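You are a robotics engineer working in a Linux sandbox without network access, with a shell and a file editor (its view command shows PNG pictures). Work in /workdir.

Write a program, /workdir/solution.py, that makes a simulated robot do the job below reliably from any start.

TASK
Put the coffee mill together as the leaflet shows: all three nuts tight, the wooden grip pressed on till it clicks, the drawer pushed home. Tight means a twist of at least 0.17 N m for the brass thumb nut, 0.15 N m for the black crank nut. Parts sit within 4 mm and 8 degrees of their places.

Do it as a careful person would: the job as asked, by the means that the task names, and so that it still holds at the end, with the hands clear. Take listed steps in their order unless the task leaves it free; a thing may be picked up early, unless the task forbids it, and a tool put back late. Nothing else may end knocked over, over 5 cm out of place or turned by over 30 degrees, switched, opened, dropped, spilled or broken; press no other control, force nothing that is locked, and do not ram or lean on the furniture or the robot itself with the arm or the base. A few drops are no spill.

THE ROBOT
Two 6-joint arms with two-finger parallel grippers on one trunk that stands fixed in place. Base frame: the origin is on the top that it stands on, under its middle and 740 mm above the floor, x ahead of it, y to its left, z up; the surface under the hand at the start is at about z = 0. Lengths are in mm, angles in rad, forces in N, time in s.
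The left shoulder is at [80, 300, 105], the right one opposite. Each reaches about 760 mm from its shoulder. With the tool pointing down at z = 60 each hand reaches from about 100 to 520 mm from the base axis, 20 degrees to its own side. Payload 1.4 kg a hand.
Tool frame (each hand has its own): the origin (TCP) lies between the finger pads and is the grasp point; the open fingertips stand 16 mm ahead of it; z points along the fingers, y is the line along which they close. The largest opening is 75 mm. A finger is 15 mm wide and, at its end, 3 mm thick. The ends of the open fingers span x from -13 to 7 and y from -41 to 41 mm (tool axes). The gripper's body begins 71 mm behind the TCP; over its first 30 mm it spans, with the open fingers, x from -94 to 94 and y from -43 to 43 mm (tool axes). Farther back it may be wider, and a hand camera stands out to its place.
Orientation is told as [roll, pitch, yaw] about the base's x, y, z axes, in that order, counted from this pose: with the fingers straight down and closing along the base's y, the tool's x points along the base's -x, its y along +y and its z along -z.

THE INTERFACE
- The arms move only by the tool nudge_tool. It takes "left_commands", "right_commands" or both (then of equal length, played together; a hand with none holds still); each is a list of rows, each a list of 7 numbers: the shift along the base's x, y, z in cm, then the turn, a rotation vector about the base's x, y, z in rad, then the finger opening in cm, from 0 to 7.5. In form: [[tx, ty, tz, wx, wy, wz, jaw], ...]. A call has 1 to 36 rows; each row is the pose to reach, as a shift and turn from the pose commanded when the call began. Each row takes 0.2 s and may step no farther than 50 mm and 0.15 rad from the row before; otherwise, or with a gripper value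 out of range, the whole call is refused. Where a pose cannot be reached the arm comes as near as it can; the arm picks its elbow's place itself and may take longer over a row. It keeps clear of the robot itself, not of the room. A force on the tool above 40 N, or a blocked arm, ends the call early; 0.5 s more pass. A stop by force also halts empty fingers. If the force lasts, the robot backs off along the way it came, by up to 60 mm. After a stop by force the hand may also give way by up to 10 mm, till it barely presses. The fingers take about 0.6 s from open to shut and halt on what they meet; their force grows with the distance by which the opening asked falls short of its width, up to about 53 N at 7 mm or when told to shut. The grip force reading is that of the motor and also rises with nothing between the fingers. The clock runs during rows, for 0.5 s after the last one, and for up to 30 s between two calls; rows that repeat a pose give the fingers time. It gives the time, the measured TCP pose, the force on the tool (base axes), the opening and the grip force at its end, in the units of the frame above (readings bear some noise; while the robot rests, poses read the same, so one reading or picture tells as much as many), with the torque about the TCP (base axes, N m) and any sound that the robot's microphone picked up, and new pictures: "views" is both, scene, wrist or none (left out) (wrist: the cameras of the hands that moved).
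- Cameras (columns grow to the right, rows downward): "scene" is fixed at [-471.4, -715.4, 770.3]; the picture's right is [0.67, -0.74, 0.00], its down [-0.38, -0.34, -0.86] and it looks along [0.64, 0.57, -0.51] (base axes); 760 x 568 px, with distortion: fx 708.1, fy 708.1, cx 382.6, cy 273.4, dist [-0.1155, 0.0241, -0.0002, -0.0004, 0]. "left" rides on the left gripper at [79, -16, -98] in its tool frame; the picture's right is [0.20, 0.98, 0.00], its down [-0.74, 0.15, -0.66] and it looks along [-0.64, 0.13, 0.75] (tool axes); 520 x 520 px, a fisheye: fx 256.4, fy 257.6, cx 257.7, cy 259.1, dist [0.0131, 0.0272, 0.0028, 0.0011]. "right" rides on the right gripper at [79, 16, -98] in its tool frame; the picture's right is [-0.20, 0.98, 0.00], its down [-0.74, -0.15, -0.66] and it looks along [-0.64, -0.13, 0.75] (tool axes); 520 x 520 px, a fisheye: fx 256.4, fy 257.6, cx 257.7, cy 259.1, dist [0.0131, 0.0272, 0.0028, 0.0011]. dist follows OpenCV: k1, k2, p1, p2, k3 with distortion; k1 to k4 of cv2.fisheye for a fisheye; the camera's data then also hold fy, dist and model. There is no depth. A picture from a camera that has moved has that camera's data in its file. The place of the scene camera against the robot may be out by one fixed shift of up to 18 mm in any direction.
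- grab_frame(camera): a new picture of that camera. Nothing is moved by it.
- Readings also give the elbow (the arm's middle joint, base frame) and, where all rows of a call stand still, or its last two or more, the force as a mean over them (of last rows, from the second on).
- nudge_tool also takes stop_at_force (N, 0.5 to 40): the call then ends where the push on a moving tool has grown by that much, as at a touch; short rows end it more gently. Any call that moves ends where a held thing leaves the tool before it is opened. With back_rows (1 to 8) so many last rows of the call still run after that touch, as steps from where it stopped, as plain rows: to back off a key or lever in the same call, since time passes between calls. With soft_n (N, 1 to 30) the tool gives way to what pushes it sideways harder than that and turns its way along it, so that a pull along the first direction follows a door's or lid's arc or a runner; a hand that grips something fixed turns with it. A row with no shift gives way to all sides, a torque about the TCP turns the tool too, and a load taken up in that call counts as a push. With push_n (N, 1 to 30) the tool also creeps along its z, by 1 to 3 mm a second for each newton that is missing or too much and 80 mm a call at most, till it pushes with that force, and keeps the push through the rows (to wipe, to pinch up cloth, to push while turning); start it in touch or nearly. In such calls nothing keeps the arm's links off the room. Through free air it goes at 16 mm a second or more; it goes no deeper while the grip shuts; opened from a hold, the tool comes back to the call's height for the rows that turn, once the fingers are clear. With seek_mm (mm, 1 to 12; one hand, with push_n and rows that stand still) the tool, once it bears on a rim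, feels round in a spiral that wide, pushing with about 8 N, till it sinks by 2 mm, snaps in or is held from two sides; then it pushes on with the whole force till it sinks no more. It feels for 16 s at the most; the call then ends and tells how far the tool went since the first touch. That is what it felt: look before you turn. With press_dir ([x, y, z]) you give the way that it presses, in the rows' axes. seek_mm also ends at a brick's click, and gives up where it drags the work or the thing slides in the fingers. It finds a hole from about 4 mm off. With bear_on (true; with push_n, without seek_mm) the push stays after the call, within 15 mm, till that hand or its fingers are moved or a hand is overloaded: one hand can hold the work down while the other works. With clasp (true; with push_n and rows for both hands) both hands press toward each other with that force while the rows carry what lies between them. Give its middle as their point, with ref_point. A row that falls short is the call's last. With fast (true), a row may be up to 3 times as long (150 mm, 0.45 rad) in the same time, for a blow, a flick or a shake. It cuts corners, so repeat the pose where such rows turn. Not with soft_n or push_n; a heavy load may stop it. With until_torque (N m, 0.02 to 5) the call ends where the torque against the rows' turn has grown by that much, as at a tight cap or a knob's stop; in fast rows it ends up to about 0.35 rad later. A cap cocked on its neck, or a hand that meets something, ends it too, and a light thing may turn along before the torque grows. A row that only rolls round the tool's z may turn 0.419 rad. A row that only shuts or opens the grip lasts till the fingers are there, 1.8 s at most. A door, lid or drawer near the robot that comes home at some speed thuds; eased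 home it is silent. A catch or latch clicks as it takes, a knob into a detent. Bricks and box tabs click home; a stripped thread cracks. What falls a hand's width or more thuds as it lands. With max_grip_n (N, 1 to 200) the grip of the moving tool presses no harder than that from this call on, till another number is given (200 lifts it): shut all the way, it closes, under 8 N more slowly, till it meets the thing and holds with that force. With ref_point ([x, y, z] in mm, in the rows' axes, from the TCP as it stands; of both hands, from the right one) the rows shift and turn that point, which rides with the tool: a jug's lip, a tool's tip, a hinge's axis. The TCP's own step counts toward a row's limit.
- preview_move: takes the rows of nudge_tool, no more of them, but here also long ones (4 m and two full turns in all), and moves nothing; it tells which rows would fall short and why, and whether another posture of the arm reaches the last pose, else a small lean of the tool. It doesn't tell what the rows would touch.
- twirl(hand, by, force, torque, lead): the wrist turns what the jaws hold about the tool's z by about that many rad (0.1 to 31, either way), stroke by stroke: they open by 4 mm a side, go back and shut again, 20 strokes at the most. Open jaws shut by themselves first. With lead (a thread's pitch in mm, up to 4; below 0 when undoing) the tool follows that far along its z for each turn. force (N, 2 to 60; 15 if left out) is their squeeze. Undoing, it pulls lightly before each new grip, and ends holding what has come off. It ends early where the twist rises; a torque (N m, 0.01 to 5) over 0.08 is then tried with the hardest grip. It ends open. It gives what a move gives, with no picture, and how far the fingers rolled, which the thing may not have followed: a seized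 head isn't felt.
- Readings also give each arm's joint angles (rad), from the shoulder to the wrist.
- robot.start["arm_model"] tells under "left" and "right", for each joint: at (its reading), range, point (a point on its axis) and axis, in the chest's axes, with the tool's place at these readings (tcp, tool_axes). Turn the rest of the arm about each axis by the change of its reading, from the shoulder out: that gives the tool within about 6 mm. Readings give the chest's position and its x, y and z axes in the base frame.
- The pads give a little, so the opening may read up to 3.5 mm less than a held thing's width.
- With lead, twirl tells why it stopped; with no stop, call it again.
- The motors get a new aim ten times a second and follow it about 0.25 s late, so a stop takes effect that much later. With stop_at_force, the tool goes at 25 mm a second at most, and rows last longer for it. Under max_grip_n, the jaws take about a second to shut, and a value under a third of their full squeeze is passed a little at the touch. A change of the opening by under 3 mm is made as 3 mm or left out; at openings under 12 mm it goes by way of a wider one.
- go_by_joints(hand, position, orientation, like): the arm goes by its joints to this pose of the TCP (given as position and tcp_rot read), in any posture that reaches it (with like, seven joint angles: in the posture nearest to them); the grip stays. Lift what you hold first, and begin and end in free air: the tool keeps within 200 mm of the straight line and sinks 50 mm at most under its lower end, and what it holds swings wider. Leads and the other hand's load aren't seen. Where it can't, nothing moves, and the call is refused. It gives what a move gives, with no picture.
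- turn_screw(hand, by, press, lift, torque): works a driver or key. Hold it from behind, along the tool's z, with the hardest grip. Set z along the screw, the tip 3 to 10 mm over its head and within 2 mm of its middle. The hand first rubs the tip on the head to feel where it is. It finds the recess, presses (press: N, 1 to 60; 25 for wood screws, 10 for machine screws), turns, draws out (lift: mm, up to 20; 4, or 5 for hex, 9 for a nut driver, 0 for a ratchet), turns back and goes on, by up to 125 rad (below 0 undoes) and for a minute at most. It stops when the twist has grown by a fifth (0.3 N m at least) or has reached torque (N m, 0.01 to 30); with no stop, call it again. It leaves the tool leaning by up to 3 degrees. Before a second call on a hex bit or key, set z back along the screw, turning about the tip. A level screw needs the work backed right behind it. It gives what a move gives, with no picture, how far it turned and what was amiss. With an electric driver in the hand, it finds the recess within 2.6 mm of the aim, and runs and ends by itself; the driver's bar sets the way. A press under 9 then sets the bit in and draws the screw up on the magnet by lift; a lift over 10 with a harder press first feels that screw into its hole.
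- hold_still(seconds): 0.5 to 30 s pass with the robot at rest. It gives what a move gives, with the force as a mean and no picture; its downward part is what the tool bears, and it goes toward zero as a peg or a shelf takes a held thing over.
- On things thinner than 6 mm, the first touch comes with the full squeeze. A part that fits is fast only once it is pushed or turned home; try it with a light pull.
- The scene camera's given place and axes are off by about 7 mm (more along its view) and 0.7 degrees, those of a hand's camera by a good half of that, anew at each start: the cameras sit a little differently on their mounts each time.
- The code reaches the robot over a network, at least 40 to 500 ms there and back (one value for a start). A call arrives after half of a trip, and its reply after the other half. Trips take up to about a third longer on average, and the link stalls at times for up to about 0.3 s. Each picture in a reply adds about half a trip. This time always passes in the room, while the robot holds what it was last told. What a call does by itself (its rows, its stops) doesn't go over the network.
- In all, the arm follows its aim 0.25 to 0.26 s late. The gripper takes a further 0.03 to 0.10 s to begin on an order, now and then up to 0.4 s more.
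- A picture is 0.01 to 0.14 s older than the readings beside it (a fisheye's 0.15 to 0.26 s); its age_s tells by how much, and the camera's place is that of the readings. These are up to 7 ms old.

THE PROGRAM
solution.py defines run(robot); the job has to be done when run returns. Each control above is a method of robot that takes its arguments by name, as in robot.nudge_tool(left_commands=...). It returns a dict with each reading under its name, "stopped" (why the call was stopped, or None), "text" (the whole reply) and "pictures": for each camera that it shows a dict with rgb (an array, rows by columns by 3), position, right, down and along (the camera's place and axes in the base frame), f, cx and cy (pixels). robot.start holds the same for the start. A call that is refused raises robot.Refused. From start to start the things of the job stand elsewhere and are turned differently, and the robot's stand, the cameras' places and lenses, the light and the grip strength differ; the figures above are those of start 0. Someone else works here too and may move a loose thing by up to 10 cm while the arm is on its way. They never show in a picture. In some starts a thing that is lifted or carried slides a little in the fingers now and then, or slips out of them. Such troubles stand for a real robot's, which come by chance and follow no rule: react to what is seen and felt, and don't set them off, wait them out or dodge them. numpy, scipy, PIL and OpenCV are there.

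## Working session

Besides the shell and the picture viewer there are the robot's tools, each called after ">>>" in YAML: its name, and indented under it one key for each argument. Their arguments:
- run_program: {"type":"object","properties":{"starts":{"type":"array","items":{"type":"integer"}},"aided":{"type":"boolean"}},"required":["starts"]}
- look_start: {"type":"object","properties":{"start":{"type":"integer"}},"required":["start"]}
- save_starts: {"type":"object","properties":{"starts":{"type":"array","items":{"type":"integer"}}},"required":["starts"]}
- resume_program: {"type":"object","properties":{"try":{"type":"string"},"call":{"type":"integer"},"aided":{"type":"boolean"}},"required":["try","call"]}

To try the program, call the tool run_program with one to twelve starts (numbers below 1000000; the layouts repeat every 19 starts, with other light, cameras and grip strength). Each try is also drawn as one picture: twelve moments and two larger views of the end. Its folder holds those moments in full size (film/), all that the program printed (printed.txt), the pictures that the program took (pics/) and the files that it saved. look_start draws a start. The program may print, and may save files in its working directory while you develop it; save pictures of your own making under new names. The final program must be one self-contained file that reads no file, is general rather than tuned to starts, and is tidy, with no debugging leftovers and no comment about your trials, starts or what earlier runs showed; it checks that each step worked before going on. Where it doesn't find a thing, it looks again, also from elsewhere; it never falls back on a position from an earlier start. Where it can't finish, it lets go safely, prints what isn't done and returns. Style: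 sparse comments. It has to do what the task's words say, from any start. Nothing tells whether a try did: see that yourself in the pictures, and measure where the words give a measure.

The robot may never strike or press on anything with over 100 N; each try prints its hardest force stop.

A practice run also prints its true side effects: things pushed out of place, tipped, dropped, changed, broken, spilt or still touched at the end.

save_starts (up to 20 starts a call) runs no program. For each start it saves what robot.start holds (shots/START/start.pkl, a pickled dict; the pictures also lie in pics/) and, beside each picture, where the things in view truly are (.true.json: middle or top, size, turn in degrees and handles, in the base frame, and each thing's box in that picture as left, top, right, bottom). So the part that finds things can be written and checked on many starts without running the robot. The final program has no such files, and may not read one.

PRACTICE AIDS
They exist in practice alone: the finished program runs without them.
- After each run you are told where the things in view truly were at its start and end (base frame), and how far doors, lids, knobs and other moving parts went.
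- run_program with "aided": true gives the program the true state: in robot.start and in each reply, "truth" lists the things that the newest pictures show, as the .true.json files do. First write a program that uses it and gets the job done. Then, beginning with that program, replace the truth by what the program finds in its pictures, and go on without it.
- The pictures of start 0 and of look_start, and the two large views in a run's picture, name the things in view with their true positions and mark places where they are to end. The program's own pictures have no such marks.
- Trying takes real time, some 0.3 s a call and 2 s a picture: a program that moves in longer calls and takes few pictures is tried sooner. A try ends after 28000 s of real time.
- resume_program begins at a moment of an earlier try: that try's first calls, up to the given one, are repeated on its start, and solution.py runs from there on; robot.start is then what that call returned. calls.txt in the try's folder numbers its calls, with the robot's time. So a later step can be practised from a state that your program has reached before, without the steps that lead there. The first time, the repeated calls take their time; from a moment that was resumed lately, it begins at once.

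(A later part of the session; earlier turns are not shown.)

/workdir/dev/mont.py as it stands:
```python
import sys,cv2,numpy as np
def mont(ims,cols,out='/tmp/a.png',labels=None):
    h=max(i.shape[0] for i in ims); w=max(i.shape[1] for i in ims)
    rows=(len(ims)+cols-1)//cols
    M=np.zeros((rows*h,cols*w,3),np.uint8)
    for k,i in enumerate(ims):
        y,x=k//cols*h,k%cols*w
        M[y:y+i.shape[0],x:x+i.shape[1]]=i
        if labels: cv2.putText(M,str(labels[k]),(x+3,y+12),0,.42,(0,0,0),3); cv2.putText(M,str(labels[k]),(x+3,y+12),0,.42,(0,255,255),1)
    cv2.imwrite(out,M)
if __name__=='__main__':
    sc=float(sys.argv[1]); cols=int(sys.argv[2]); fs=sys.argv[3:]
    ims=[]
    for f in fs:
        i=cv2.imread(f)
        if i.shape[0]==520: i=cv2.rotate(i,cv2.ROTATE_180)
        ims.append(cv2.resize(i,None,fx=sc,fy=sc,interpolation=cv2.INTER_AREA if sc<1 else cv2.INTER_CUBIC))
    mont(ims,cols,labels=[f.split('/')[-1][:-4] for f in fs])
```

```bash
cd /workdir/dev; cat survey.py plan.py world.py
```

```text
# Heading from the shoulder, distance, height, tilt, lean and roll of the right hand; the left one mirrors them.
SURVEY = [(0, 290, 200, 14, 0, 0), (-12, 170, 195, 12, 0, 0), (15, 210, 195, 10, -6, -75), (22, 330, 195, 18, -8, -60),
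          (38, 400, 190, 24, 0, 0), (48, 330, 205, 38, 12, 20), (58, 240, 200, 12, 0, 0), (45, 260, 195, 10, 8, 70),
          (12, 300, 195, 14, 10, 65)]
UNKNOWN = [block(-300, 900, -900, 900, -50, 0), block(100, 420, -200, 520, 0, 125), block(480, 900, -300, 420, 0, 270)]
HAND_PLAY = vec(2, 2, 1.5, 0.007, 0.007, 0.007)
HELD_PLAY = vec(1.5, 0.4, 1.0, 0.015, 0.08, 0.02)
PIVOTS = dict(spindle=(0, 0, 0), crank=(0, 0, 6))
SWIVELS = dict(crank=vec(0.2, 0.2, 0.3, 0.02, 0.02, 0.04), grip=vec(2, 2, 0.5, 0.005, 0.005, 0.005))
Sight = namedtuple('Sight', 'view score')
LOOSE = 'hopper drawer cover dish spindle ring crank washer nut1 nut2 cap bush grip'.split()


def survey_pose(side, heading, distance, height, tilt, lean, roll):
    s = 1 if side == 'right' else -1
    heading, tilt, lean, roll = np.radians([s * heading, tilt, s * lean, s * roll])
    return pose(rz(heading) @ ry(-tilt) @ rx(lean) @ DOWN @ rz(-roll),
                shoulder(side) * [1, 1, 0] + rz(heading) @ vec(distance, 0, height))


def parked(side):
    return vec(0.75 if side == 'left' else -0.75, -0.25, 1.55, 1.2, 0, 0)


def middle(name, T):
    return apply(T, SHAPES[kind(name)].middle)


def tilt_of(T):
    return np.arccos(np.clip(T[2, 2], -1, 1))


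def tidy(name, T):
    """A round thing's pose with its y axis level."""
    if LOOKS[kind(name)][2]:
        return T
    return pose(rz(np.arctan2(T[1, 2], T[0, 2])) @ ry(tilt_of(T)), T[:3, 3])


def slipped(arm, view):
    """The grasp that fits the picture best, among those that a slide in the fingers may have led to."""
    shape, down, found = SHAPES[kind(arm.held)], -arm.tool[2, :3], []
    for slide in (0, 4, -4, 8, 13):
        for turn in np.array([0, -1, 1, -2, 2]) * min(5 / shape.radius, 0.22):
            part = moved(inv(arm.grasp), np.r_[slide * down, 0, turn, 0], vec(0, 0, 6))
            f = fit([(view, shape)], lambda x: [inv(arm.mount) @ moved(part, x, vec(0, 0, 6))], HELD_PLAY, reaches=(5, 3, 2))
            found.append((f.score[0] - 0.04 * bool(slide or turn), part if found else None, f.x))
    _, part, x = max(found, key=lambda f: f[0])
    #D note('slipped', sorted([round(f[0], 2) for f in found])[-3:], found[0][0], part is not None and change(inv(arm.grasp), moved(part, x, vec(0, 0, 6))))
    return arm.grasp if part is None else inv(moved(part, x, vec(0, 0, 6)))


def crank_turn(view, world):
    """How far the crank on the mill is turned from where it is thought to be."""
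    crank, shape = world.things['crank'], SHAPES['crank']

    def tried(angle):
        T = moved(crank, vec(0, 0, 0, 0, 0, angle))
        f = fit([(view, shape)], lambda x: [inv(view.C) @ moved(T, x)], [0.7, 0.7, 0.7, 0.04, 0.04, 0.06], reaches=(6, 3, 2))
        return (f.score[0] - 0.2) * f.seen[0] ** 0.5, angle + f.x[5]

    found = [tried(angle) for angle in np.arange(0, 2 * np.pi, 0.1)]
    #D note('crank turn', found[0], sorted(found)[-3:], sorted(f for f in found if abs(wrap(f[1] - max(found)[1])) > .2)[-1])
    return max(found)[1] if max(found)[0] > max(1.3 * found[0][0], 1.5) else found[0][1]


class Lookout:
    """Both arms, and what their cameras find."""

    def __init__(self, robot):
        self.robot, self.readings = robot, dict(robot.start)
        self.arms = [Arm(robot, side, self.readings) for side in ('right', 'left')]
        self.world = None

    def other(self, arm):
        return self.arms[arm is self.arms[0]]

    def scene(self, *without):
        return self.world.fixed() + self.world.bulk(*without) if self.world else UNKNOWN

    def obstacles(self, arm, *without):
        other = self.other(arm)
        return Obstacles(self.scene(arm.held, *without) + other.bulk(other.q, other.gap))

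    def airspace(self, arm):
        """The obstacles for travel, which keeps above low things wherever they may have been put."""
        return Obstacles(self.obstacles(arm).items + [block(-400, 1000, -900, 900, -60, 28)])

    def park(self, arm):
        if np.abs(arm.q - parked(arm.side)).max() > 0.1:
            arm.travel(parked(arm.side), self.airspace(arm))

    def use(self, arm):
        self.park(self.other(arm))
        return arm

    def nearest(self, point):
        return min(self.arms, key=lambda arm: np.linalg.norm(point - shoulder(arm.side)))

    def sweep(self, arm):
        self.use(arm)
        views = []
        for k, place in enumerate(SURVEY):
            arm.jaw = (75, 50, 30)[k % 3]
            q = arm.solve(survey_pose(arm.side, *place))
            if margin(q) > 0 and arm.route(q, self.obstacles(arm)):
                arm.travel(q, self.obstacles(arm), look=True)
                views.append(arm.snap())
        return views

    def survey(self):
        first = [arm.view() for arm in self.arms]
        for arm in self.arms:
            arm.play([vec(-10, 0, 12, 0, 0, 0), vec(-20, 0, 40, 0, -0.12, 0), vec(-30, 0, 70, 0, -0.24, 0)])
        views = []
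        for arm, view in zip(self.arms, first):
            seen = [view] + self.sweep(arm)
            fit_mount(arm, seen[:7])
            views += map(arm.prepare, seen)
        marks = [(SHAPES['board'], T) for T in rough_calibration(views, self.arms)]
        world = World(calibrate(views, self.arms, marks, (8, 5, 3, 2))[0])
        mills = search('body', views, world, *world.region())
        if not mills:
            raise Trouble('the mill was not found')
        marks = [(SHAPES['board'], T) for T in world.boards] + [(SHAPES['body'], mills[0].pose)]
        *boards, mill = calibrate(views, self.arms, marks, (10, 8, 5, 3, 2, 2))[0]
        world = World(boards)
        world.put_mill(face_studs(flat(*mill[:2, 3], heading_of(mill)), best_views(views, middle('body', mill), 14)))
        for view in views:
            view.screens = [(SHAPES['body'], inv(view.C) @ world.things['body'])]
        world.things['leaflet'] = find_leaflet(views, world).pose
        for name in LOOSE:
            found = search(kind(name), views, world, *world.region(), hints=[world.cup] * (name == 'spindle'))
            #D note(name, found and (found[0].edge, middle(name, found[0].pose), np.degrees(tilt_of(found[0].pose))))
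            if found and found[0].edge > 0.33:
                world.things[name] = tidy(name, found[0].pose)
        self.world = world
        self.face_drawer(views)

    def face_drawer(self, views):
        """Settles on which of its two possible sides the mill has the drawer's opening."""
        ways = [self.world.things['body'] @ pose(rz(turn)) for turn in (0, np.pi)]
        for attempt in range(5):
            votes = [(shows_opening(T, view), k) for k, T in enumerate(ways) for view in views]
            votes = [k if seen else 1 - k for seen, k in votes if seen is not None]
            if votes:
                return self.world.put_mill(ways[int(np.mean(votes) > 0.5)])
            T = min(ways, key=lambda T: -T[0, 1])
            point = apply(T, (0, -75, 22))
            arm = self.nearest(point) if attempt % 2 == 0 else self.other(self.nearest(point))
            views = [self.look_at(arm, point, views[-1:], lambda eye: 12 * max(0.55 - facing(T, eye), 0))]
        raise Trouble("the drawer's opening was not found")

    def look_at(self, arm, point, before=(), rate=lambda eye: 0, far=165):
        """A picture of a point, from a place unlike those of the views before."""
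        def cost(option):
            alike = [unit(option[2] - point) @ unit(view.C[:3, 3] - point) for view in before]
            return option[0] + rate(option[2]) + 12 * max([a - 0.8 for a in alike] + [0])

        obstacles = self.airspace(self.use(arm))
        for _, q, _ in sorted(look_poses(arm, point, obstacles, far), key=cost)[:6]:
            arm.jaw = arm.jaw if arm.held else 75
            if arm.route(q, obstacles):
                arm.travel(q, obstacles, look=True)
                return self.observe(arm).view
        raise Trouble(f'the {arm.side} hand cannot look there')

    def observe(self, arm, boards=True, slip=0.5, search=False, **free):
        """Takes a picture and fits to it the hand's place, the mill's, the held part's, and those of the free things.

        Each free thing comes with how far it may have moved."""
        world, before = self.world, arm.drift
        arm.drift = np.eye(4)
        view, tool = arm.picture(), arm.tool
        if search:
            arm.grasp = slipped(arm, view)
        free = {**{name: play for name, play in SWIVELS.items() if name in world.fitted}, **free}
        mill, part, hand = world.things['body'], inv(arm.grasp), tool[:3, 3]
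        seats = {name: seat for name, seat in dict(world.fitted, body=np.eye(4)).items() if world.shows(name)}
        loose = {name: world.things[name] for name in free if name not in seats}
        marks = [*zip(('board1', 'board2'), world.boards), ('cup', shifted(world.cup, -BOARD * UP))] * boards
        names = [*seats, *loose, *(name for name, _ in marks), *[arm.held] * bool(arm.held)]
        slots = {name: slice(16 + 6 * k, 22 + 6 * k) for k, name in enumerate(free)}

        def own(name, T, x):
            return moved(T, x[slots[name]], apply(T, PIVOTS.get(name, SHAPES[kind(name)].middle))) if name in free else T

        def state(x):
            base = moved(mill, (*x[6:8], 0, 0, 0, x[8]))
            things = [own(name, base @ seat, x) for name, seat in seats.items()] + [own(name, T, x) for name, T in loose.items()]
            return moved(np.eye(4), x, hand), things, moved(part, x[9:15], vec(0, 0, 6))

        def poses(x):
            drift, things, in_hand = state(x)
            inward, held = inv(drift @ view.C), inv(arm.mount) @ in_hand
            held[:3, 3] *= 1 + x[15]
            return [inward @ T for T in things + [T for _, T in marks]] + [held] * bool(arm.held)

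        size = 0.25 / SHAPES[kind(arm.held)].radius if arm.held else 1
        prior = np.concatenate([HAND_PLAY, (3, 3, 0.02), HELD_PLAY * slip, [size], *free.values()])
        start = np.r_[change(tool, before @ tool) * 0.7, np.zeros(len(prior) - 6)]
        found = fit([(view, SHAPES[kind(name)]) for name in names], poses, prior, start, (9, 6, 4, 2, 2))
        arm.drift, things, in_hand = state(found.x)
        arm.grasp, view.C = inv(in_hand), arm.drift @ view.C
        world.update(dict(zip(names, things)))
        view.screens = [(SHAPES['body'], inv(view.C) @ world.things['body']), (SHAPES['cup'], inv(view.C) @ shifted(world.cup, -BOARD * UP))]
        score = {name: value if seen > 15 else None for name, value, seen in zip(names, found.score, found.seen)}
        #D note('obs', found.x[:6], 'mill', found.x[6:9], *([arm.held, found.x[9:15], found.x[15] * 100] if arm.held else []), *[(n, found.x[k]) for n, k in slots.items()], ' '.join('%s:%d' % (n[:3], v * 100) for n, v in score.items() if v is not None))
        #D last = arm.held or (list(free) or [0])[-1]
        #D last and show(view, {**{n: world.things[n] for n in [*seats, *loose] if n != last}, last: arm.part if arm.held else world.things[last]}, 'obs')
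        return Sight(view, score)

    def locate(self, name, arm=None):
        """Looks for a loose thing where it was, then round about, then all over the table."""
        world, views = self.world, []
        T = world.things.get(name)
        if T is not None:
            centre = middle(name, T)
            arm = arm or self.nearest(centre)
            for reach in (45, 130, 130):
                views.append(self.look_at(arm, centre, views))
                found = search(kind(name), views, world.without(name), centre - reach, centre + reach, [T], 5)
                #D note('locate', name, [(round(f.edge, 2), round(f.merit, 1), int(np.degrees(tilt_of(f.pose)))) for f in found[:4]])
                #D found and show(views[-1], {name: found[0].pose}, 'locate')
                if found and found[0].edge > 0.37:
                    world.things[name] = tidy(name, found[0].pose)
                    return world.things[name]
        world.things.pop(name, None)
        for arm in self.arms:
            views += map(arm.prepare, self.sweep(arm))
        found = search(kind(name), views, world, *world.region())
        if not found or found[0].edge < 0.33:
            raise Trouble(f'the {LABELS[kind(name)]} was not found')
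        world.things[name] = tidy(name, found[0].pose)
        return world.things[name]
Grasp = namedtuple('Grasp', 'pose width cost tilt')
Plan = namedtuple('Plan', 'arm grasp pick place cost')

# Where a part is taken: the point between the pads, its width there, and the headings of the hand (degrees).
HOLDS = dict(
    ring=[((0, 0, 11), 43.4, [0])], spindle=[((0, 0, 68), 9.8, [0]), ((0, 0, 80), 9.8, [0])],
    hopper=[((0, 0, 47), 60.4, range(0, 180, 15))], nut=[((0, 0, 14), 24.3, [0])], bush=[((0, 0, 14), 23.9, [0])],
    cover=[((0, 0, 9), 35.4, [0])], washer=[((0, 0, 1.4), 21.5, [0])], cap=[((0, 0, 15.3), 28, [0])],
    grip=[((0, 0, 24), 28.8, [0])], crank=[((0, 0, 8), 20, [0, 180])],
    drawer=[((0, y, 26), 55.4, [90, 270]) for y in (16, 28, 40)])
HOLDS_UPSIDE_DOWN = dict(
    HOLDS, nut=[((0, 0, 9.5), 24.3, [0])], bush=[((0, 0, 8.3), 23.9, [0])], cap=[((0, 0, 14.5), 28, [0])],
    ring=[((0, 0, 7), 43.4, [0])], cover=[((0, 0, 2), 60.8, [0])], hopper=[((0, 0, 10), 59.5, [0])])


def grasps(name, tilts=range(-50, 71, 10), depths=(4, 8, 11)):
    found = []
    for tilt in tilts:
        for point, width, headings in (HOLDS_UPSIDE_DOWN if abs(tilt) > 110 else HOLDS)[name]:
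            for heading in headings:
                R = hand_frame(np.radians(heading), np.radians(tilt))
                for depth in depths:
                    across = depth / 7 if abs(tilt) > 110 else np.clip(-1 + depth * tilt / 150, -1.5, 2)
                    G = pose(R, point - R @ vec(across, 0, depth))
                    found.append(Grasp(G, width, min(abs(tilt) / 40, 1.8) ** 2 + (depth / 11) ** 2, tilt))
    return sorted(found, key=lambda g: g.cost)


def opened(width, room=7):
    return min(width + 2 * room, 75)


def strain(arm, T, gaps, obstacles, least=1.0):
    """A cost for having the hand at T, or None where it cannot be."""
    q = arm.solve(T)
    if margin(q) < 0.05:
        return None
    hand = np.vstack([arm.hand_balls(T, gap) for gap in gaps])
    clear = obstacles.clearance(hand, least + 11)
    if clear < least or arm.body_clearance(q, hand, obstacles) < 8:
        return None
    return 0.5 * np.exp((least - clear) / 2.5) + np.exp((0.05 - margin(q)) / 0.08) + 0.08 * q[5] ** 2 + 0.1 * q[4] ** 2


def total(costs):
    """The sum of costs that are worked out one by one; None as soon as one is."""
    result = 0
    for cost in costs:
        if cost is None:
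            return None
        result += cost
    return result


def backed(T, by):
    return T @ pose(p=(0, 0, -by))


def turned(T, angle, centre):
    return moved(T, vec(0, 0, 0, 0, 0, angle), centre)


def cheapest(options, cost):
    rated = [(c, k) for k, c in enumerate(map(cost, options)) if c is not None]
    return (min(rated)[0], options[min(rated)[1]]) if rated else (None, None)


def spun(name, T, G, step=10):
    """T @ G for all turns about its z that leave the part as it is."""
    return [T @ pose(rz(turn)) @ G for turn in np.radians(np.arange(0, 360, LOOKS[name][2] or step))]


def pick_cost(arm, T, width, obstacles):
    if T[2, 2] > -0.55 or abs(T[2, 1]) > 0.25:
        return None
    gap, far = opened(width), np.linalg.norm(T[:2, 3] - shoulder(arm.side)[:2])
    stages = [(T, [gap, width], 1.0), (backed(T, 18), [gap], 2), (backed(T, 40), [gap], 4), (shifted(T, 45 * UP), [width], 3)]
    cost = total(strain(arm, U, gaps, obstacles, least) for U, gaps, least in stages)
    return cost and cost + 20 * T[2, 1] ** 2 + (max(far - 380, 0) / 130) ** 2


def best_pick(arm, name, start, grasp, obstacles):
    if start is None:
        return 0, None
    return cheapest(spun(name, start, grasp.pose), lambda T: pick_cost(arm, T, grasp.width, obstacles))


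def place_cost(arm, T, width, obstacles, way):
    """`way` leads from the part's seat out into free air."""
    gap = opened(width, 4)
    stages = [(T, [width, gap], 0.6), (shifted(T, way), [width], 3), (shifted(T, way / 2), [width], 1.5),
              (shifted(T, 30 * UP), [gap], 1.5)]
    return total(strain(arm, U, gaps, obstacles, least) for U, gaps, least in stages)


def span(arm, T, centre, width, obstacles, limit=-3.4):
    """How far toward the limit the hand can turn from T about the upright through a point."""
    angles = np.linspace(0, limit, int(abs(limit) / 0.2) + 2)
    for angle, further in zip(angles, angles[1:]):
        if strain(arm, turned(T, further, centre), [width, opened(width)], obstacles, 2) is None:
            return abs(angle)
    return abs(limit)


def plan_carry(arms, name, start, choices, ends, cost, obstacles):
    """The cheapest way to take a part from its start (None: from anywhere) to one of ends(grasp), or None."""
    best = None
    for grasp in choices:
        for arm in arms:
            if best and grasp.cost > best.cost - 0.6:
                return best
            pick, at = best_pick(arm, name, start, grasp, obstacles)
            if pick is None or best and grasp.cost + pick > best.cost - 0.3:
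                continue
            place, to = cheapest(ends(grasp), lambda T: cost(arm, T, grasp))
            if place is not None and (best is None or grasp.cost + pick + place < best.cost):
                best = Plan(arm, grasp, at, to, grasp.cost + pick + place)
    return best


def plan_strokes(arms, name, seat, obstacles):
    """The hold on a nut from which the hand can turn it farthest clockwise: a plan whose cost is that angle."""
    best = Plan(None, None, None, None, 0)
    for grasp in grasps(name, range(10, 50, 5), [8]):
        for arm in arms:
            poses = spun(name, seat, grasp.pose)
            free = [total(strain(arm, shifted(T, UP * up), [grasp.width, opened(grasp.width)], obstacles, 2) for up in (0, 7))
                    is not None for T in poses]
            for k, T in enumerate(poses):
                steps = next((n for n in range(19) if not free[k - n]), 19) - 1
                if np.radians(10 * steps) > best.cost * 1.1 and place_cost(arm, T, opened(grasp.width), obstacles, 35 * UP):
                    best = Plan(arm, grasp, None, T, np.radians(10 * steps))
    return best


def set_on(name, T, grasp, spot):
    """The hand's pose T, shifted so that the held part stands on the spot."""
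    part = T @ inv(grasp)
    return shifted(T, spot - [*apply(part, SHAPES[name].middle)[:2], apply(part, SHAPES[name].corners)[:, 2].min()])


def look_poses(arm, point, obstacles, far=165.0):
    """Joint readings from which the hand's camera sees a point clear of the fingers, easiest first."""
    found = []
    outward = np.arctan2(*(point - shoulder(arm.side))[1::-1])
    for reach in (far, far + 40, far + 90):
        for tilt in (0, 15, 30, 45):
            for swing in (0, -30, 30, -60, 60, -95, 95):
                for angle in (8, 24):
                    R = hand_frame(outward + np.radians(swing), np.radians(tilt))
                    T = pose(R, point - R @ (arm.mount[:3, 3] + reach * ry(-np.radians(angle))[:, 2]))
                    cost, eye = strain(arm, T, [75], obstacles, 14), apply(T, arm.mount[:3, 3])
                    if cost is not None:
                        hidden = obstacles.distances(np.linspace(point + unit(eye - point) * 25, eye, 16)).min() < 6
                        found.append((cost + (reach - far) / 60 + (tilt + angle - 20) ** 2 / 2500 + 3 * hidden, arm.solve(T), eye))
    return sorted(found, key=lambda f: f[0])
class World:
    """Where the things are."""

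    def __init__(self, boards):
        self.boards = sorted(boards, key=lambda T: T[1, 3])
        self.things = {}
        self.fitted = {}
        self.cup = self.boards[1] @ pose(p=(5, -50, BOARD))

    def region(self):
        return (40, self.boards[0][1, 3] - 330), (540, self.boards[1][1, 3] + 230)

    def without(self, name):
        other = World(self.boards)
        other.things = {n: T for n, T in self.things.items() if n != name}
        return other

    def fixed(self):
        """The table and the boards come first."""
        return [block(-400, 1000, -900, 900, -60, 0), *(item for T in self.boards for item in placed(BULK['board'], T)),
                post(62, 0, 140, 0, 0), post(50, 0, 600, -20, 0), *placed(BULK['pegs'], self.boards[0]),
                *placed(BULK['cup'], self.boards[1] @ pose(p=(5, -50, 0)))]

    def bulk(self, *without):
        return [item for name, T in self.things.items() if name not in without for item in placed(BULK[kind(name)], T)]

    def taken(self, name):
        bases = [post(75, 0, 200, *shoulder(side)[:2]) for side in ('left', 'right')]
        cup = [] if name == 'spindle' else placed(BULK['cup'], self.boards[1] @ pose(p=(5, -50, 0)))
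        return Obstacles(self.bulk(name) + bases + cup + [post(70, 0, 300, 0, 0)])

    def support(self, P):
        height = np.zeros(P.shape[:-1])
        for T in self.boards:
            height[(np.abs(apply(inv(T), P)[..., :2]) < [124, 104]).all(-1)] = BOARD
        return np.where((np.abs(apply(inv(self.boards[0]), P)[..., :2] - [85, 0]) < [5, 12]).all(-1), 16, height)

    def leeway(self, name, T):
        """How far a thing found near T may be off it; it may lean where the ground under it is uneven."""
        under = self.support(apply(T, SHAPES[name].corners))
        if name == 'crank' or np.ptp(under) > 0 and name not in ('body', 'leaflet', 'washer'):
            return vec(5, 5, 3, 0.15, 0.15, 0.15)
        return vec(5, 5, 0.8, 0.03, 0.03, 0.15) * (1 if SHAPES[name].radius < 70 else vec(3, 3, 1, 0.2, 0.2, 1))

    def put_mill(self, T):
        self.things['body'] = T
        for name, seat in self.fitted.items():
            self.things[name] = T @ seat

    def mark_fitted(self, name, T):
        self.fitted[name], self.things[name] = inv(self.things['body']) @ T, T

    def turn_crank(self, angle):
        centre = self.things['crank'][:3, 3]
        for name in {'crank', 'grip'} & set(self.fitted):
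            self.mark_fitted(name, moved(self.things[name], vec(0, 0, 0, 0, 0, angle), centre))

    def update(self, poses):
        self.put_mill(poses['body'])
        for name, T in poses.items():
            if name in self.fitted:
                self.mark_fitted(name, T)
            else:
                self.things[name] = T

    def shows(self, name):
        return dict(ring='hopper', bush='cover', washer='cap').get(name) not in self.fitted
```

```bash
cd /workdir; dev/lg 026 260; ls runs/026_start3 runs/026_start3/pics | head -80; cat runs/026_start3/calls.txt | tail -30 | cut -c1-200
```

```text
[468] obs [-1.54 -0.32 -0.95][-0.7 0.5 0. ] mill [-0.32 2. 0. ] (crank [-0.08 0.03 -0.33][-1.8 1.1 -0.6]) hop:47 nut:35 cov:61 cra:39 bod:58 boa:78
[468] locate cap [(0.60 3.10 1) (0.60 2.90 1) (0.54 2.30 52) (0.52 2.10 50)]
[468] plan cap right 4.53 41.00 40.00 [-2.52 0. 18.41]
[469] obs [-3.47 -2.51 -0.78][-0.4 0.3 -0.2] mill [-1. -0.45 -0. ] (crank [0. 0. 0.][0. 0. 0.]) (cap [-1.84 -0.36 0.17][-0.9 2.3 0. ]) hop:41 nut:51 nut:38 bod:55 cap:60 boa:83 boa:39 cup:42
[472] gripped cap 26.20 28 [1.24 2.64 1.13][ 0.3 -0.2 -0.1]
[472] obs [-2.35 -2.94 -0.72][-0.2 0.2 -0.1] mill [-0.13 -1.69 -0.01] (crank [0. 0. 0.][0. 0. 0.]) (cap [-0.77 -1.43 1.01][ 1.2 -1.3 -0. ]) hop:28 nut:51 bod:54 cap:46 boa:89 boa:29 cup:39
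[472] in hand [ 4.29 0.26 -3.15][-0.6 0.9 0.5] -0.03
[475] slipped [0.39 0.50 0.56] 0.56 False
[475] obs [ 0.11 -0.38 -0.7 ][0.2 0.3 0. ] mill [-0.26 0.86 -0. ] cap [-0.06 0.08 0.15][-0. 0.4 0.1] 0.94 (crank [ 0.18 -0.33 -0.05][0.6 1. 0.7]) spi:9 hop:53 nut:35 nut:29 cov:54 cra:55 was:43 bod:65 cap:57
[477] off [ 0.05 -0.53 1.45][-0. -0.1 -0.1]
[478] down True [1.24 2.23 8.35] [-2.40 -4.20 -3.50]
[479] seek stopped in row 2 (right hand): it sank and bears again, or is held from two sides; the commanded pose is now the measured one [[1.90 5.80 -8.90]] [ 5.46 10.58 -1.46] [0.20 0.40 0.70]
[481] first stroke 1.60 None [11.72 -2.9 0.58] [0.30 -3.40 -2.20]
[483] obs [-0.36 0.66 -0.34][ 0.5 -0.2 -0. ] mill [ 0.82 -1.48 0. ] (crank [-0.04 0.07 -0.16][ 0.2 -1.5 -0.4]) (cap [-0.28 -0.08 0.44][ 0.8 -2.9 -0. ]) hop:47 nut:55 nut:23 cov:59 cra:52 cap:13 bod:69
[483] check cap 0.13 [0.31 0.08 0.46] 2.96 []
[485] obs [-0.88 1.05 -0.29][ 0.2 0. -0.5] mill [-0.94 1.6 0. ] (crank [-0.03 -0.07 0.12][-0.5 -0.2 -0.5]) hop:50 nut:62 cov:49 cra:45 cap:6 bod:62 boa:70 boa:91
[485] crank turn (3.53 0.00) [(3.53 6.28) (3.53 0.00) (3.55 0.00)] (0.67 1.53)
[487] obs [-0.24 0.11 -0.52][-0.5 0.9 -0.1] mill [ 0.55 -0.25 0.02] (crank [-0.06 0.01 -0.1 ][-0. 0.5 -0.6]) hop:53 nut:45 nut:10 cov:52 cra:46 cap:8 bod:76
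[490] obs [ 0.23 -0.6 -1.06][ 0.5 -0.2 0.1] mill [-0.51 1.36 -0.01] (crank [-0.1 -0.17 -0.19][0.2 0.6 0.6]) (cap [0.19 0.1 7.84][-0.6 1.8 -0. ]) spi:15 hop:48 nut:48 nut:28 cov:53 cra:41 cap:14 bod:51
[491] obs [-0.62 0.12 -1.18][0.6 0.1 0. ] mill [ 1.4 -0.28 -0. ] (crank [-0.02 0.08 0.14][-0.1 -0.2 0.3]) (cap [-0.03 -0.11 -2.33][-0.1 -0.2 -0. ]) spi:10 hop:49 nut:45 nut:26 cov:49 cra:42 cap:7 bod:57
[491] tighten cap left 2.09 25 7.00
[493] Traceback (most recent call last):
 File "solution.py", line 2154, in run
 try: _run(robot)
 ~~~~^^^^^^^
 File "solution.py", line 2164, in _run
 job.screw_on_cap(); checkpoint(job, 'capdone')
 ~~~~~~~~~~~~~~~~^^
 File "solution.py", line 2041, in screw_on_cap
 self.tighten('cap', 0.28, plan)
 ~~~~~~~~~~~~^^^^^^^^^^^^^^^^^^^
 File "solution.py", line 1946, in tighten
 raise Trouble(f'the fingers missed the {LABELS[kind(name)]}')
<run_path>.Trouble: the fingers missed the crank nut

[493] ---- checkpoint crash
runs/026_start3:
calls.txt
film
film.png
log.txt
o0468_locate.pkl
o0468_locate_cap.png
o0468_obs.pkl
o0468_obs_crank.png
o0469_obs.pkl
o0469_obs_cap.png
o0472_obs.pkl
o0472_obs_cap.png
o0475_obs.pkl
o0475_obs_cap.png
o0476_obs.pkl
o0476_obs_cap.png
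o0477_obs.pkl
o0477_obs_cap.png
o0483_obs.pkl
o0483_obs_cap.png
o0485_obs.pkl
o0485_obs_crank.png
o0487_obs.pkl
o0487_obs_crank.png
o0490_obs.pkl
o0490_obs_cap.png
o0491_obs.pkl
o0491_obs_cap.png
pics
printed.txt
solution.py
state_0493_crash.pkl
trace.txt

runs/026_start3/pics:
529_right.json
529_right.png
530_right.json
530_right.png
531_right.json
531_right.png
534_right.json
534_right.png
537_right.json
537_right.png
539_right.json
539_right.png
540_right.json
540_right.png
546_right.json
546_right.png
548_left.json
548_left.png
550_right.json
550_right.png
553_left.json
553_left.png
555_left.json
555_left.png
464 1278.7 s nudge_tool
465 1281.3 s nudge_tool
466 1282.5 s nudge_tool
467 1284.4 s nudge_tool
468 1288.2 s nudge_tool
469 1299.8 s nudge_tool
470 1301.7 s nudge_tool
471 1303.3 s nudge_tool
472 1304.8 s nudge_tool
473 1307.5 s nudge_tool
474 1315.9 s nudge_tool
475 1320.1 s nudge_tool
476 1322.5 s nudge_tool
477 1324.3 s nudge_tool
478 1327.0 s nudge_tool
479 1331.6 s nudge_tool
480 1332.4 s nudge_tool
481 1336.1 s nudge_tool
482 1337.3 s nudge_tool
483 1339.1 s nudge_tool
484 1345.4 s nudge_tool
485 1363.6 s nudge_tool
486 1374.7 s nudge_tool
487 1380.4 s nudge_tool
488 1382.3 s nudge_tool
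489 1384.4 s nudge_tool
490 1399.3 s nudge_tool
491 1401.2 s nudge_tool
492 1403.1 s nudge_tool
493 1406.3 s nudge_tool
```

View /workdir/runs/026_start3/film.png

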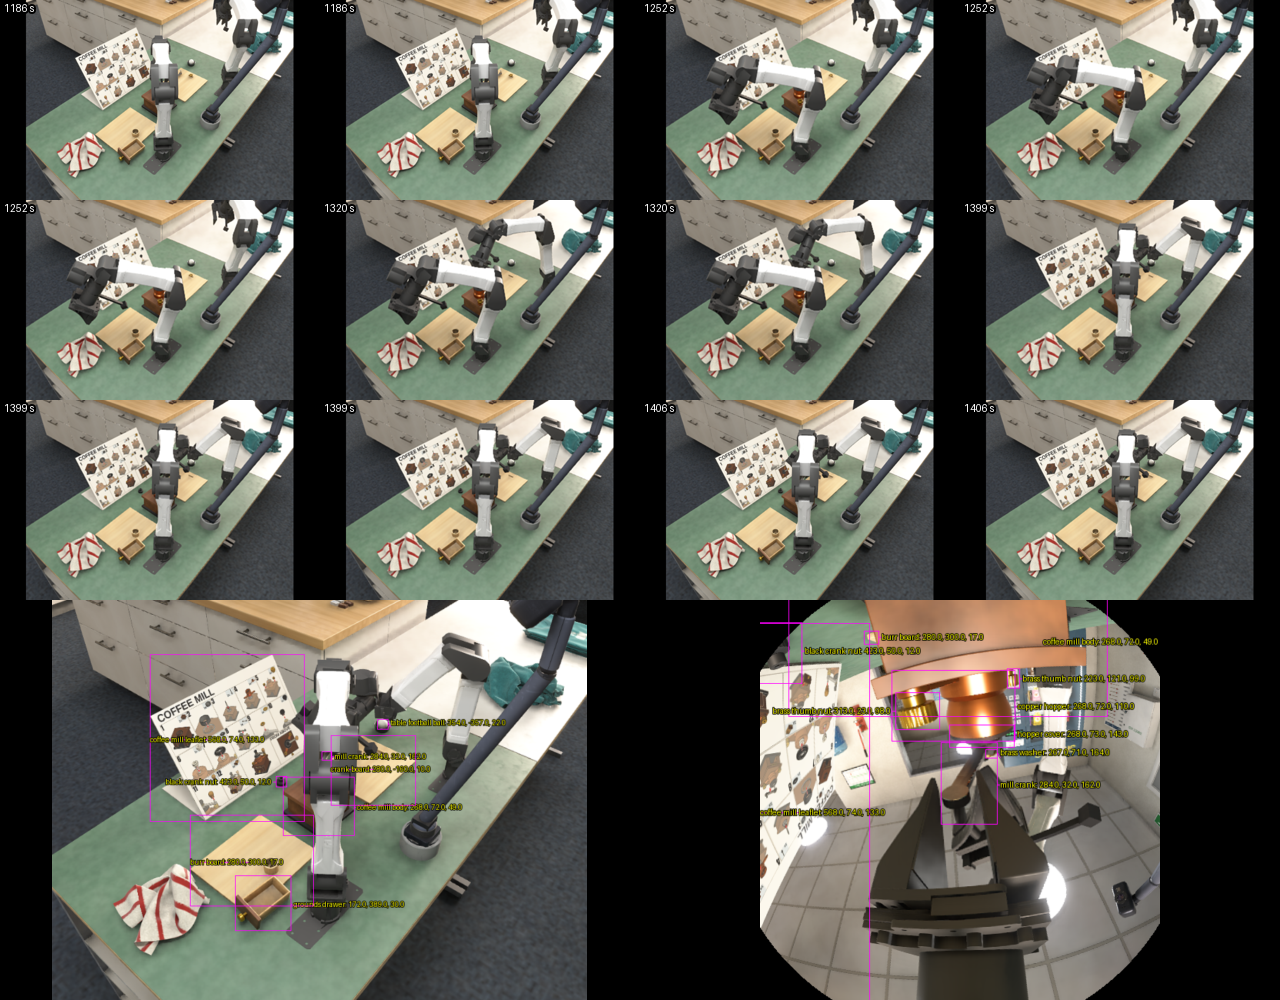

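```bash
cd /workdir/runs/026_start3; python ../../dev/mont.py 1 3 o0469_obs_cap.png o0472_obs_cap.png o0475_obs_cap.png o0476_obs_cap.png o0477_obs_cap.png o0483_obs_cap.png; python -c "
from PIL import Image; print(Image.open('/tmp/a.png').size)"; cat ../../dev/dev.py; cat ../../dev/parts.py
```

```text
(1440, 960)
import pickle, base64, time, traceback, zlib
np.set_printoptions(precision=2, suppress=True, linewidth=200)
_calls = [0]; _shown = [0]; _log = open('log.txt', 'w'); _truth = {}
def _fmt(a):
    if isinstance(a, list): return '[' + ' '.join(map(_fmt, a)) + ']'
    if isinstance(a, (float, np.floating)): return '%.2f' % a
    if isinstance(a, tuple): return '(' + ' '.join(map(_fmt, a)) + ')'
    if isinstance(a, np.ndarray) and a.shape == (6,) and a.dtype == float and np.abs(a[3:]).max() < 3.2: return '%s%s' % (a[:3], np.degrees(a[3:]).round(1))
    return str(a)
def note(*a):
    print('[%d]' % _calls[0], *map(_fmt, a), file=_log, flush=True)
_USUAL = {'stopped', 'pictures', 'truth', 'text', 'clock', 'chest position', 'chest axes'} | {a + '_' + b for a in ('left', 'right') for b in ('position', 'tcp_rot', 'contact_force', 'torque', 'finger_gap', 'gripper_force', 'joint angles', 'elbow')}
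class Spy:
    def __init__(s, robot): s.robot, s.start, s.Refused = robot, robot.start, robot.Refused; s.f = open('trace.txt', 'w')
    def __getattr__(s, name):
        def call(**kw):
            _calls[0] += 1
            r = getattr(s.robot, name)(**kw)
            side = kw.get('hand') or ('left' if 'left_commands' in kw else 'right')
            rows = kw.get(side + '_commands')
            print(_calls[0], name, side, rows and (len(rows), np.round(rows[-1], 2).tolist()), {k: v for k, v in kw.items() if 'commands' not in k},
                  *(r.get(side + '_' + k) for k in ('position', 'contact_force', 'torque', 'finger_gap')), r.get('stopped'),
                  {k: v for k, v in r.items() if k not in _USUAL and 'mean' not in k and 'joints allow' not in k}, file=s.f, flush=True)
            s.last = r
            return r
        return call
def show(view, things, tag, centre=None, half=None, size=480):
    Ts = [(SHAPES[kind(n)], inv(view.C) @ T) for n, T in things.items()]
    name = list(things)[-1]
    if centre is None: centre, half = middle(name, things[name]), SHAPES[kind(name)].radius + 22
    c = view.pixels(centre); k = -size / 2 / (half * view.lens.f[0] / np.linalg.norm(centre - view.C[:3, 3]))
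    A = np.array([[k, 0, size / 2 - k * c[0]], [0, k, size / 2 - k * c[1]]])
    im = cv2.warpAffine(view.rgb[..., ::-1].astype(np.uint8), A, (size, size), flags=cv2.INTER_CUBIC)
    for s, T in Ts:
        l = view.outline(s, T, Ts)
        for (u, v), kd in zip(l.uv @ A[:, :2].T + A[:, 2], l.kind):
            if 0 <= u < size - 1 and 0 <= v < size - 1: im[int(v):int(v) + 2, int(u):int(u) + 2] = (255, 0, 255) if kd == 2 else (255, 255, 0)
    cv2.imwrite('o%04d_%s_%s.png' % (_calls[0], tag, name), im)
    pickle.dump((view.arm.side, view.q, view.gap, view.C, view.arm.mount, things, view.arm.held), open('o%04d_%s.pkl' % (_calls[0], tag), 'wb'))
def _strip(d, *no): return {k: v for k, v in d.items() if k not in no}
def checkpoint(job, tag):
    state = (_calls[0], _strip(vars(job), 'robot', 'readings', 'arms', 'world'), [_strip(vars(a), 'robot', 'readings') for a in job.arms], job.world and vars(job.world), _strip(job.readings, 'pictures'))
    open('state_%04d_%s.pkl' % (_calls[0], tag), 'wb').write(pickle.dumps(state)); note('---- checkpoint', tag)
_job = []
def resumed(job):
    _job.append(job)
    job.robot = Spy(job.robot)
    for a in job.arms: a.robot = job.robot
    if STATE:
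        _calls[0], own, arms, world, _ = pickle.loads(zlib.decompress(base64.b64decode(STATE)))
        vars(job).update(own); job.world = World(world['boards']); vars(job.world).update(world)
        for a, d in zip(job.arms, arms): vars(a).update(_strip(d, 'palm', 'reply'))
    return job
_run = run
def run(robot):
    try: _run(robot)
    except Exception:
        note(traceback.format_exc()); checkpoint(_job[0], 'crash'); print(''.join(traceback.format_exc().splitlines(True)[-6:]))
def truth(job, word):
    return [(t['centre'], t['foot_top_z'], t['yaw'], t['tilt'], {k: v for k, v in t.items() if k not in ('name', 'centre', 'foot_top_z', 'yaw', 'tilt', 'size', 'box')}) for t in job.robot.last.get('truth', []) if word in t['name']]

TRUE = dict(ring='ring burr', spindle='burr spindle', hopper='copper hopper', nut='thumb', bush='bush', cover='cover', crank='mill crank', washer='washer', cap='black crank', grip='grip', drawer='drawer')
def loft(*sections):
    corners = [[(x, y, z) for x in (far, near) for y in (inner, outer)] for z, far, near, inner, outer in sections]
    return Shape(*(Hull(a + b) for a, b in zip(corners, corners[1:])))


def stepped(bore, neck, step, radius, height):
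    return Shape(Lathe([(bore, 0), (neck, 0), (neck, step), (radius, step), (radius, height), (bore, height)]))


FINGER = loft((13.5, -2.05, 7.87, -0.59, 2.27), (10.8, -7.0, 6.96, -0.43, 3.37), (-11.85, -29.2, 6.96, 0.89, 7.38),
              (-54.1, -66.1, 6.96, 3.36, 24.9), (-62.0, -74.1, 6.96, 3.82, 24.9))
STUDS = [vec(47, 47, 0), vec(-47, -47, 0)]
TOP = 83.9
BOARD = 8.0

SHAPES = dict(
    board=Shape(box(-120, 120, -100, 100, 0, BOARD)),
    leaflet=Shape(Hull([(x, y + d, z) for x in (-210, 210) for y, z in ((-96.5, 0), (37, 265)) for d in (0, 3)]),
                  box(-210, 210, -95, 96.5, 0, 2)),
    dish=Shape(Lathe([(0, 0), (18, 0), (26, 20), (23.5, 20), (17, 4), (0, 4)]),
               Lathe([(17.5 * np.sin(a), 22 - 17.5 * np.cos(a)) for a in np.linspace(0, np.pi, 13)])),
    body=Shape(
        box(-66.7, 66.7, -66.7, 66.7, 0, 11.9), box(-57.2, -29.2, -57.2, 57.2, 11, 73.4),
        box(29.2, 57.2, -57.2, 57.2, 11, 73.4), box(-56, 56, -56.6, 56.6, 50.6, 73.4), box(-56, 56, 49, 56.6, 11, 72),
        box(-64.9, 64.9, -64.9, 64.9, 72.4, TOP), tube(23.1, 25.7, TOP, 87.6), tube(15.2, 15.25, TOP, TOP + 0.05),
        *(tube(0, 2.85, TOP - 1, 96, s) for s in STUDS)),
    ring=Shape(Lathe([(14.6, 0), (21.7, 0), (21.7, 16), (18.3, 16)])),
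    spindle=Shape(
        Lathe([(0, 0), (3, 0), (3, 15), (13.5, 15), (13.5, 26.5), (5.4, 42.2), (4.9, 42.2), (4.9, 88.3), (0, 88.3)]),
        box(-3.25, 3.25, -3.25, 3.25, 87.3, 98.5), tube(0, 2.9, 97.5, 110.2)),
    cup=Shape(tube(14.8, 17.9, BOARD, 33)),
    hopper=Shape(
        Lathe([(26.8, 0), (29.75, 0), (29.75, 16.8), (24.15, 21.7), (29.2, 34.8), (30.4, 52.1), (27.65, 52.1),
               (26.7, 34.8), (18.3, 21.7), (26.8, 15.8)]), tube(8.35, 11.8, 46, 50.1),
        *(s for g in (-1, 1) for s in (box(g * 28, g * 60.5, -8.8, 8.8, 0.6, 4.7), box(g * 11, g * 28.6, -2.8, 2.8, 46, 49.3),
                                       tube(3.6, 10.9, 0.6, 4.7, (g * 66.5, 0, 0))))),
    nut=stepped(3.1, 7.15, 7.1, 12.2, 18.5),
    bush=stepped(5.1, 7.95, 8.65, 11.95, 16.5),
    cover=Shape(Lathe([(12.8, 0), (30.4, 0), (30.4, 3.25), (17.7, 3.25), (17.7, 12.6), (12.8, 12.6)])),
    crank=Shape(
        box(-10, -3.25, -10, 10, 0, 12.2), box(3.25, 10, -10, 10, 0, 12.2), box(-10, 10, -10, -3.25, 0, 12.2),
        box(-10, 10, 3.25, 10, 0, 12.2), box(9, 81, -5.7, 5.7, 4.5, 9), tube(0, 8.9, 4.1, 11, (85.2, 0, 0)),
        tube(0, 3.95, 10, 28.2, (85.2, 0, 0))),
    washer=Shape(tube(4.2, 10.75, 0, 2.8)),
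    cap=Shape(Lathe([(0, 12), (3.1, 12), (3.1, 0), (7.8, 0), (7.8, 10.8), (14, 10.8), (14, 19.9), (12.6, 21.6),
                     (9.3, 23.1), (0, 23.6)])),
    grip=Shape(Lathe([(0, 18), (4.4, 18), (4.4, 0), (8.75, 0), (9.6, 6.5), (13.2, 17), (14.4, 24.5), (13.6, 29.5),
                      (11.3, 33), (7.5, 35.2), (0, 35.8)])),
    drawer=Shape(
        box(-27.7, -24.4, -1, 95.5, 0.5, 36.8), box(24.4, 27.7, -1, 95.5, 0.5, 36.8), box(-27.7, 27.7, 92.2, 95.5, 0.5, 36.8),
        box(-27.7, 27.7, -1, 2.5, 0.5, 36.8), box(-27.7, 27.7, -1, 95.5, 0.5, 3.8), box(-37.7, 37.7, -7.1, 0, 0, 45.75),
        Lathe([(0, 0), (3, 0), (3, 11.7), (8.75, 11.7), (8.75, 19.5), (0, 19.5)], (0, -7.1, 22.5), rx(np.pi / 2))))


def block(x0, x1, y0, y1, z0, z1):
    return pose(p=((x0 + x1) / 2, (y0 + y1) / 2, (z0 + z1) / 2)), vec(x1 - x0, y1 - y0, z1 - z0) / 2, -1


def post(radius, z0, z1, x=0, y=0, bore=None):
    wall = radius if bore is None else (radius - bore) / 2
    return pose(p=(x, y, (z0 + z1) / 2)), vec(wall, 1e3, (z1 - z0) / 2), radius - wall


BULK = dict(
    board=[block(-120, 120, -100, 100, 0, BOARD)],
    leaflet=[(pose(rx(-0.467), (0, -27, 132)), vec(212, 5, 150), -1), block(-210, 210, -97, 97, 0, 3)],
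    dish=[post(27, 0, 21), post(18, 0, 40)],
    pegs=[post(5, 0, 20, -85, 55), block(45, 55, 47, 73, 0, 13), block(80, 90, -16, 16, 0, 16)],
    body=[block(-67.5, 67.5, -67.5, 67.5, 0, 12), block(-58, 58, -58, 58, 0, TOP), block(-65, 65, -65, 65, 72, TOP),
          post(26, TOP, 88), *(post(3, TOP, 97, *s[:2]) for s in STUDS)],
    ring=[post(22, 0, 16)], spindle=[post(13.5, 0, 35), post(5, 0, 88), post(4, 0, 111)], cup=[post(18, 0, 33)],
    hopper=[post(30.5, 0, 49.5), post(30.5, 40, 52, bore=27.5), block(-77.5, 77.5, -10, 10, 0, 5)],
    nut=[post(7.5, 0, 8), post(12.5, 7, 19)], bush=[post(8, 0, 9), post(12, 8.5, 17)],
    cover=[post(30.5, 0, 3.5), post(18, 0, 13)],
    crank=[block(-10, 10, -10, 10, 0, 12), block(0, 85, -6, 6, 4, 9), post(9, 4, 11, 85), post(4, 4, 29, 85)],
    washer=[post(11, 0, 3)], cap=[post(8, 0, 11), post(14, 11, 24)], grip=[post(10, 0, 10), post(14.5, 10, 36)],
    drawer=[block(-28, 28, 0, 96, 0, 37), block(-38, 38, -7, 0, 0, 46), block(-9, 9, -27, 0, 13, 32)])


LABELS = dict(ring='ring burr', spindle='spindle', hopper='hopper', nut='thumb nut', bush='bush', cover='cover', crank='crank',
              washer='washer', cap='crank nut', grip='wooden grip', drawer='drawer', body='mill', dish='dish')


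def kind(name):
    return name.rstrip('12')


@lru_cache(None)
def load_balls(name):
    """Small balls that cover a carried thing's corners."""
    corners = np.unique(np.rint(SHAPES[name].corners / 7), axis=0, return_index=True)[1]
    return np.c_[SHAPES[name].corners[corners], np.full(len(corners), 1.5)]


def placed(bulk, T):
    return [(T @ U, half, round_) for U, half, round_ in bulk]


class Obstacles:
    """Blocks, posts and tubes, with the clearance that they leave to a set of balls."""

    def __init__(self, items):
        self.items = list(items)
        frames = np.array([inv(U) for U, _, _ in self.items])
        self.R, self.t = frames[:, :3, :3], frames[:, :3, 3]
        self.half = np.array([h for _, h, _ in self.items])
        self.round = np.array([r for _, _, r in self.items])

    def distances(self, P, pick=slice(None)):
        L = np.abs(P @ self.R[pick].transpose(0, 2, 1) + self.t[pick, None])
        radius = self.round[pick]
        k = radius >= 0
        L[k, :, 0] = np.abs(np.hypot(L[k, :, 0], L[k, :, 1]) - radius[k, None])
        L -= self.half[pick, None]
        return np.linalg.norm(np.maximum(L, 0), axis=2) + np.minimum(L.max(2), 0)

    def clearance(self, balls, enough=40.0):
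        low, high = balls[:, :3].min(0), balls[:, :3].max(0)
        reach = np.linalg.norm(high - low) / 2 + balls[:, 3].max() + enough
        near = self.distances(((low + high) / 2)[None])[:, 0] < reach
        return (self.distances(balls[:, :3], near) - balls[:, 3]).min(initial=enough)
```

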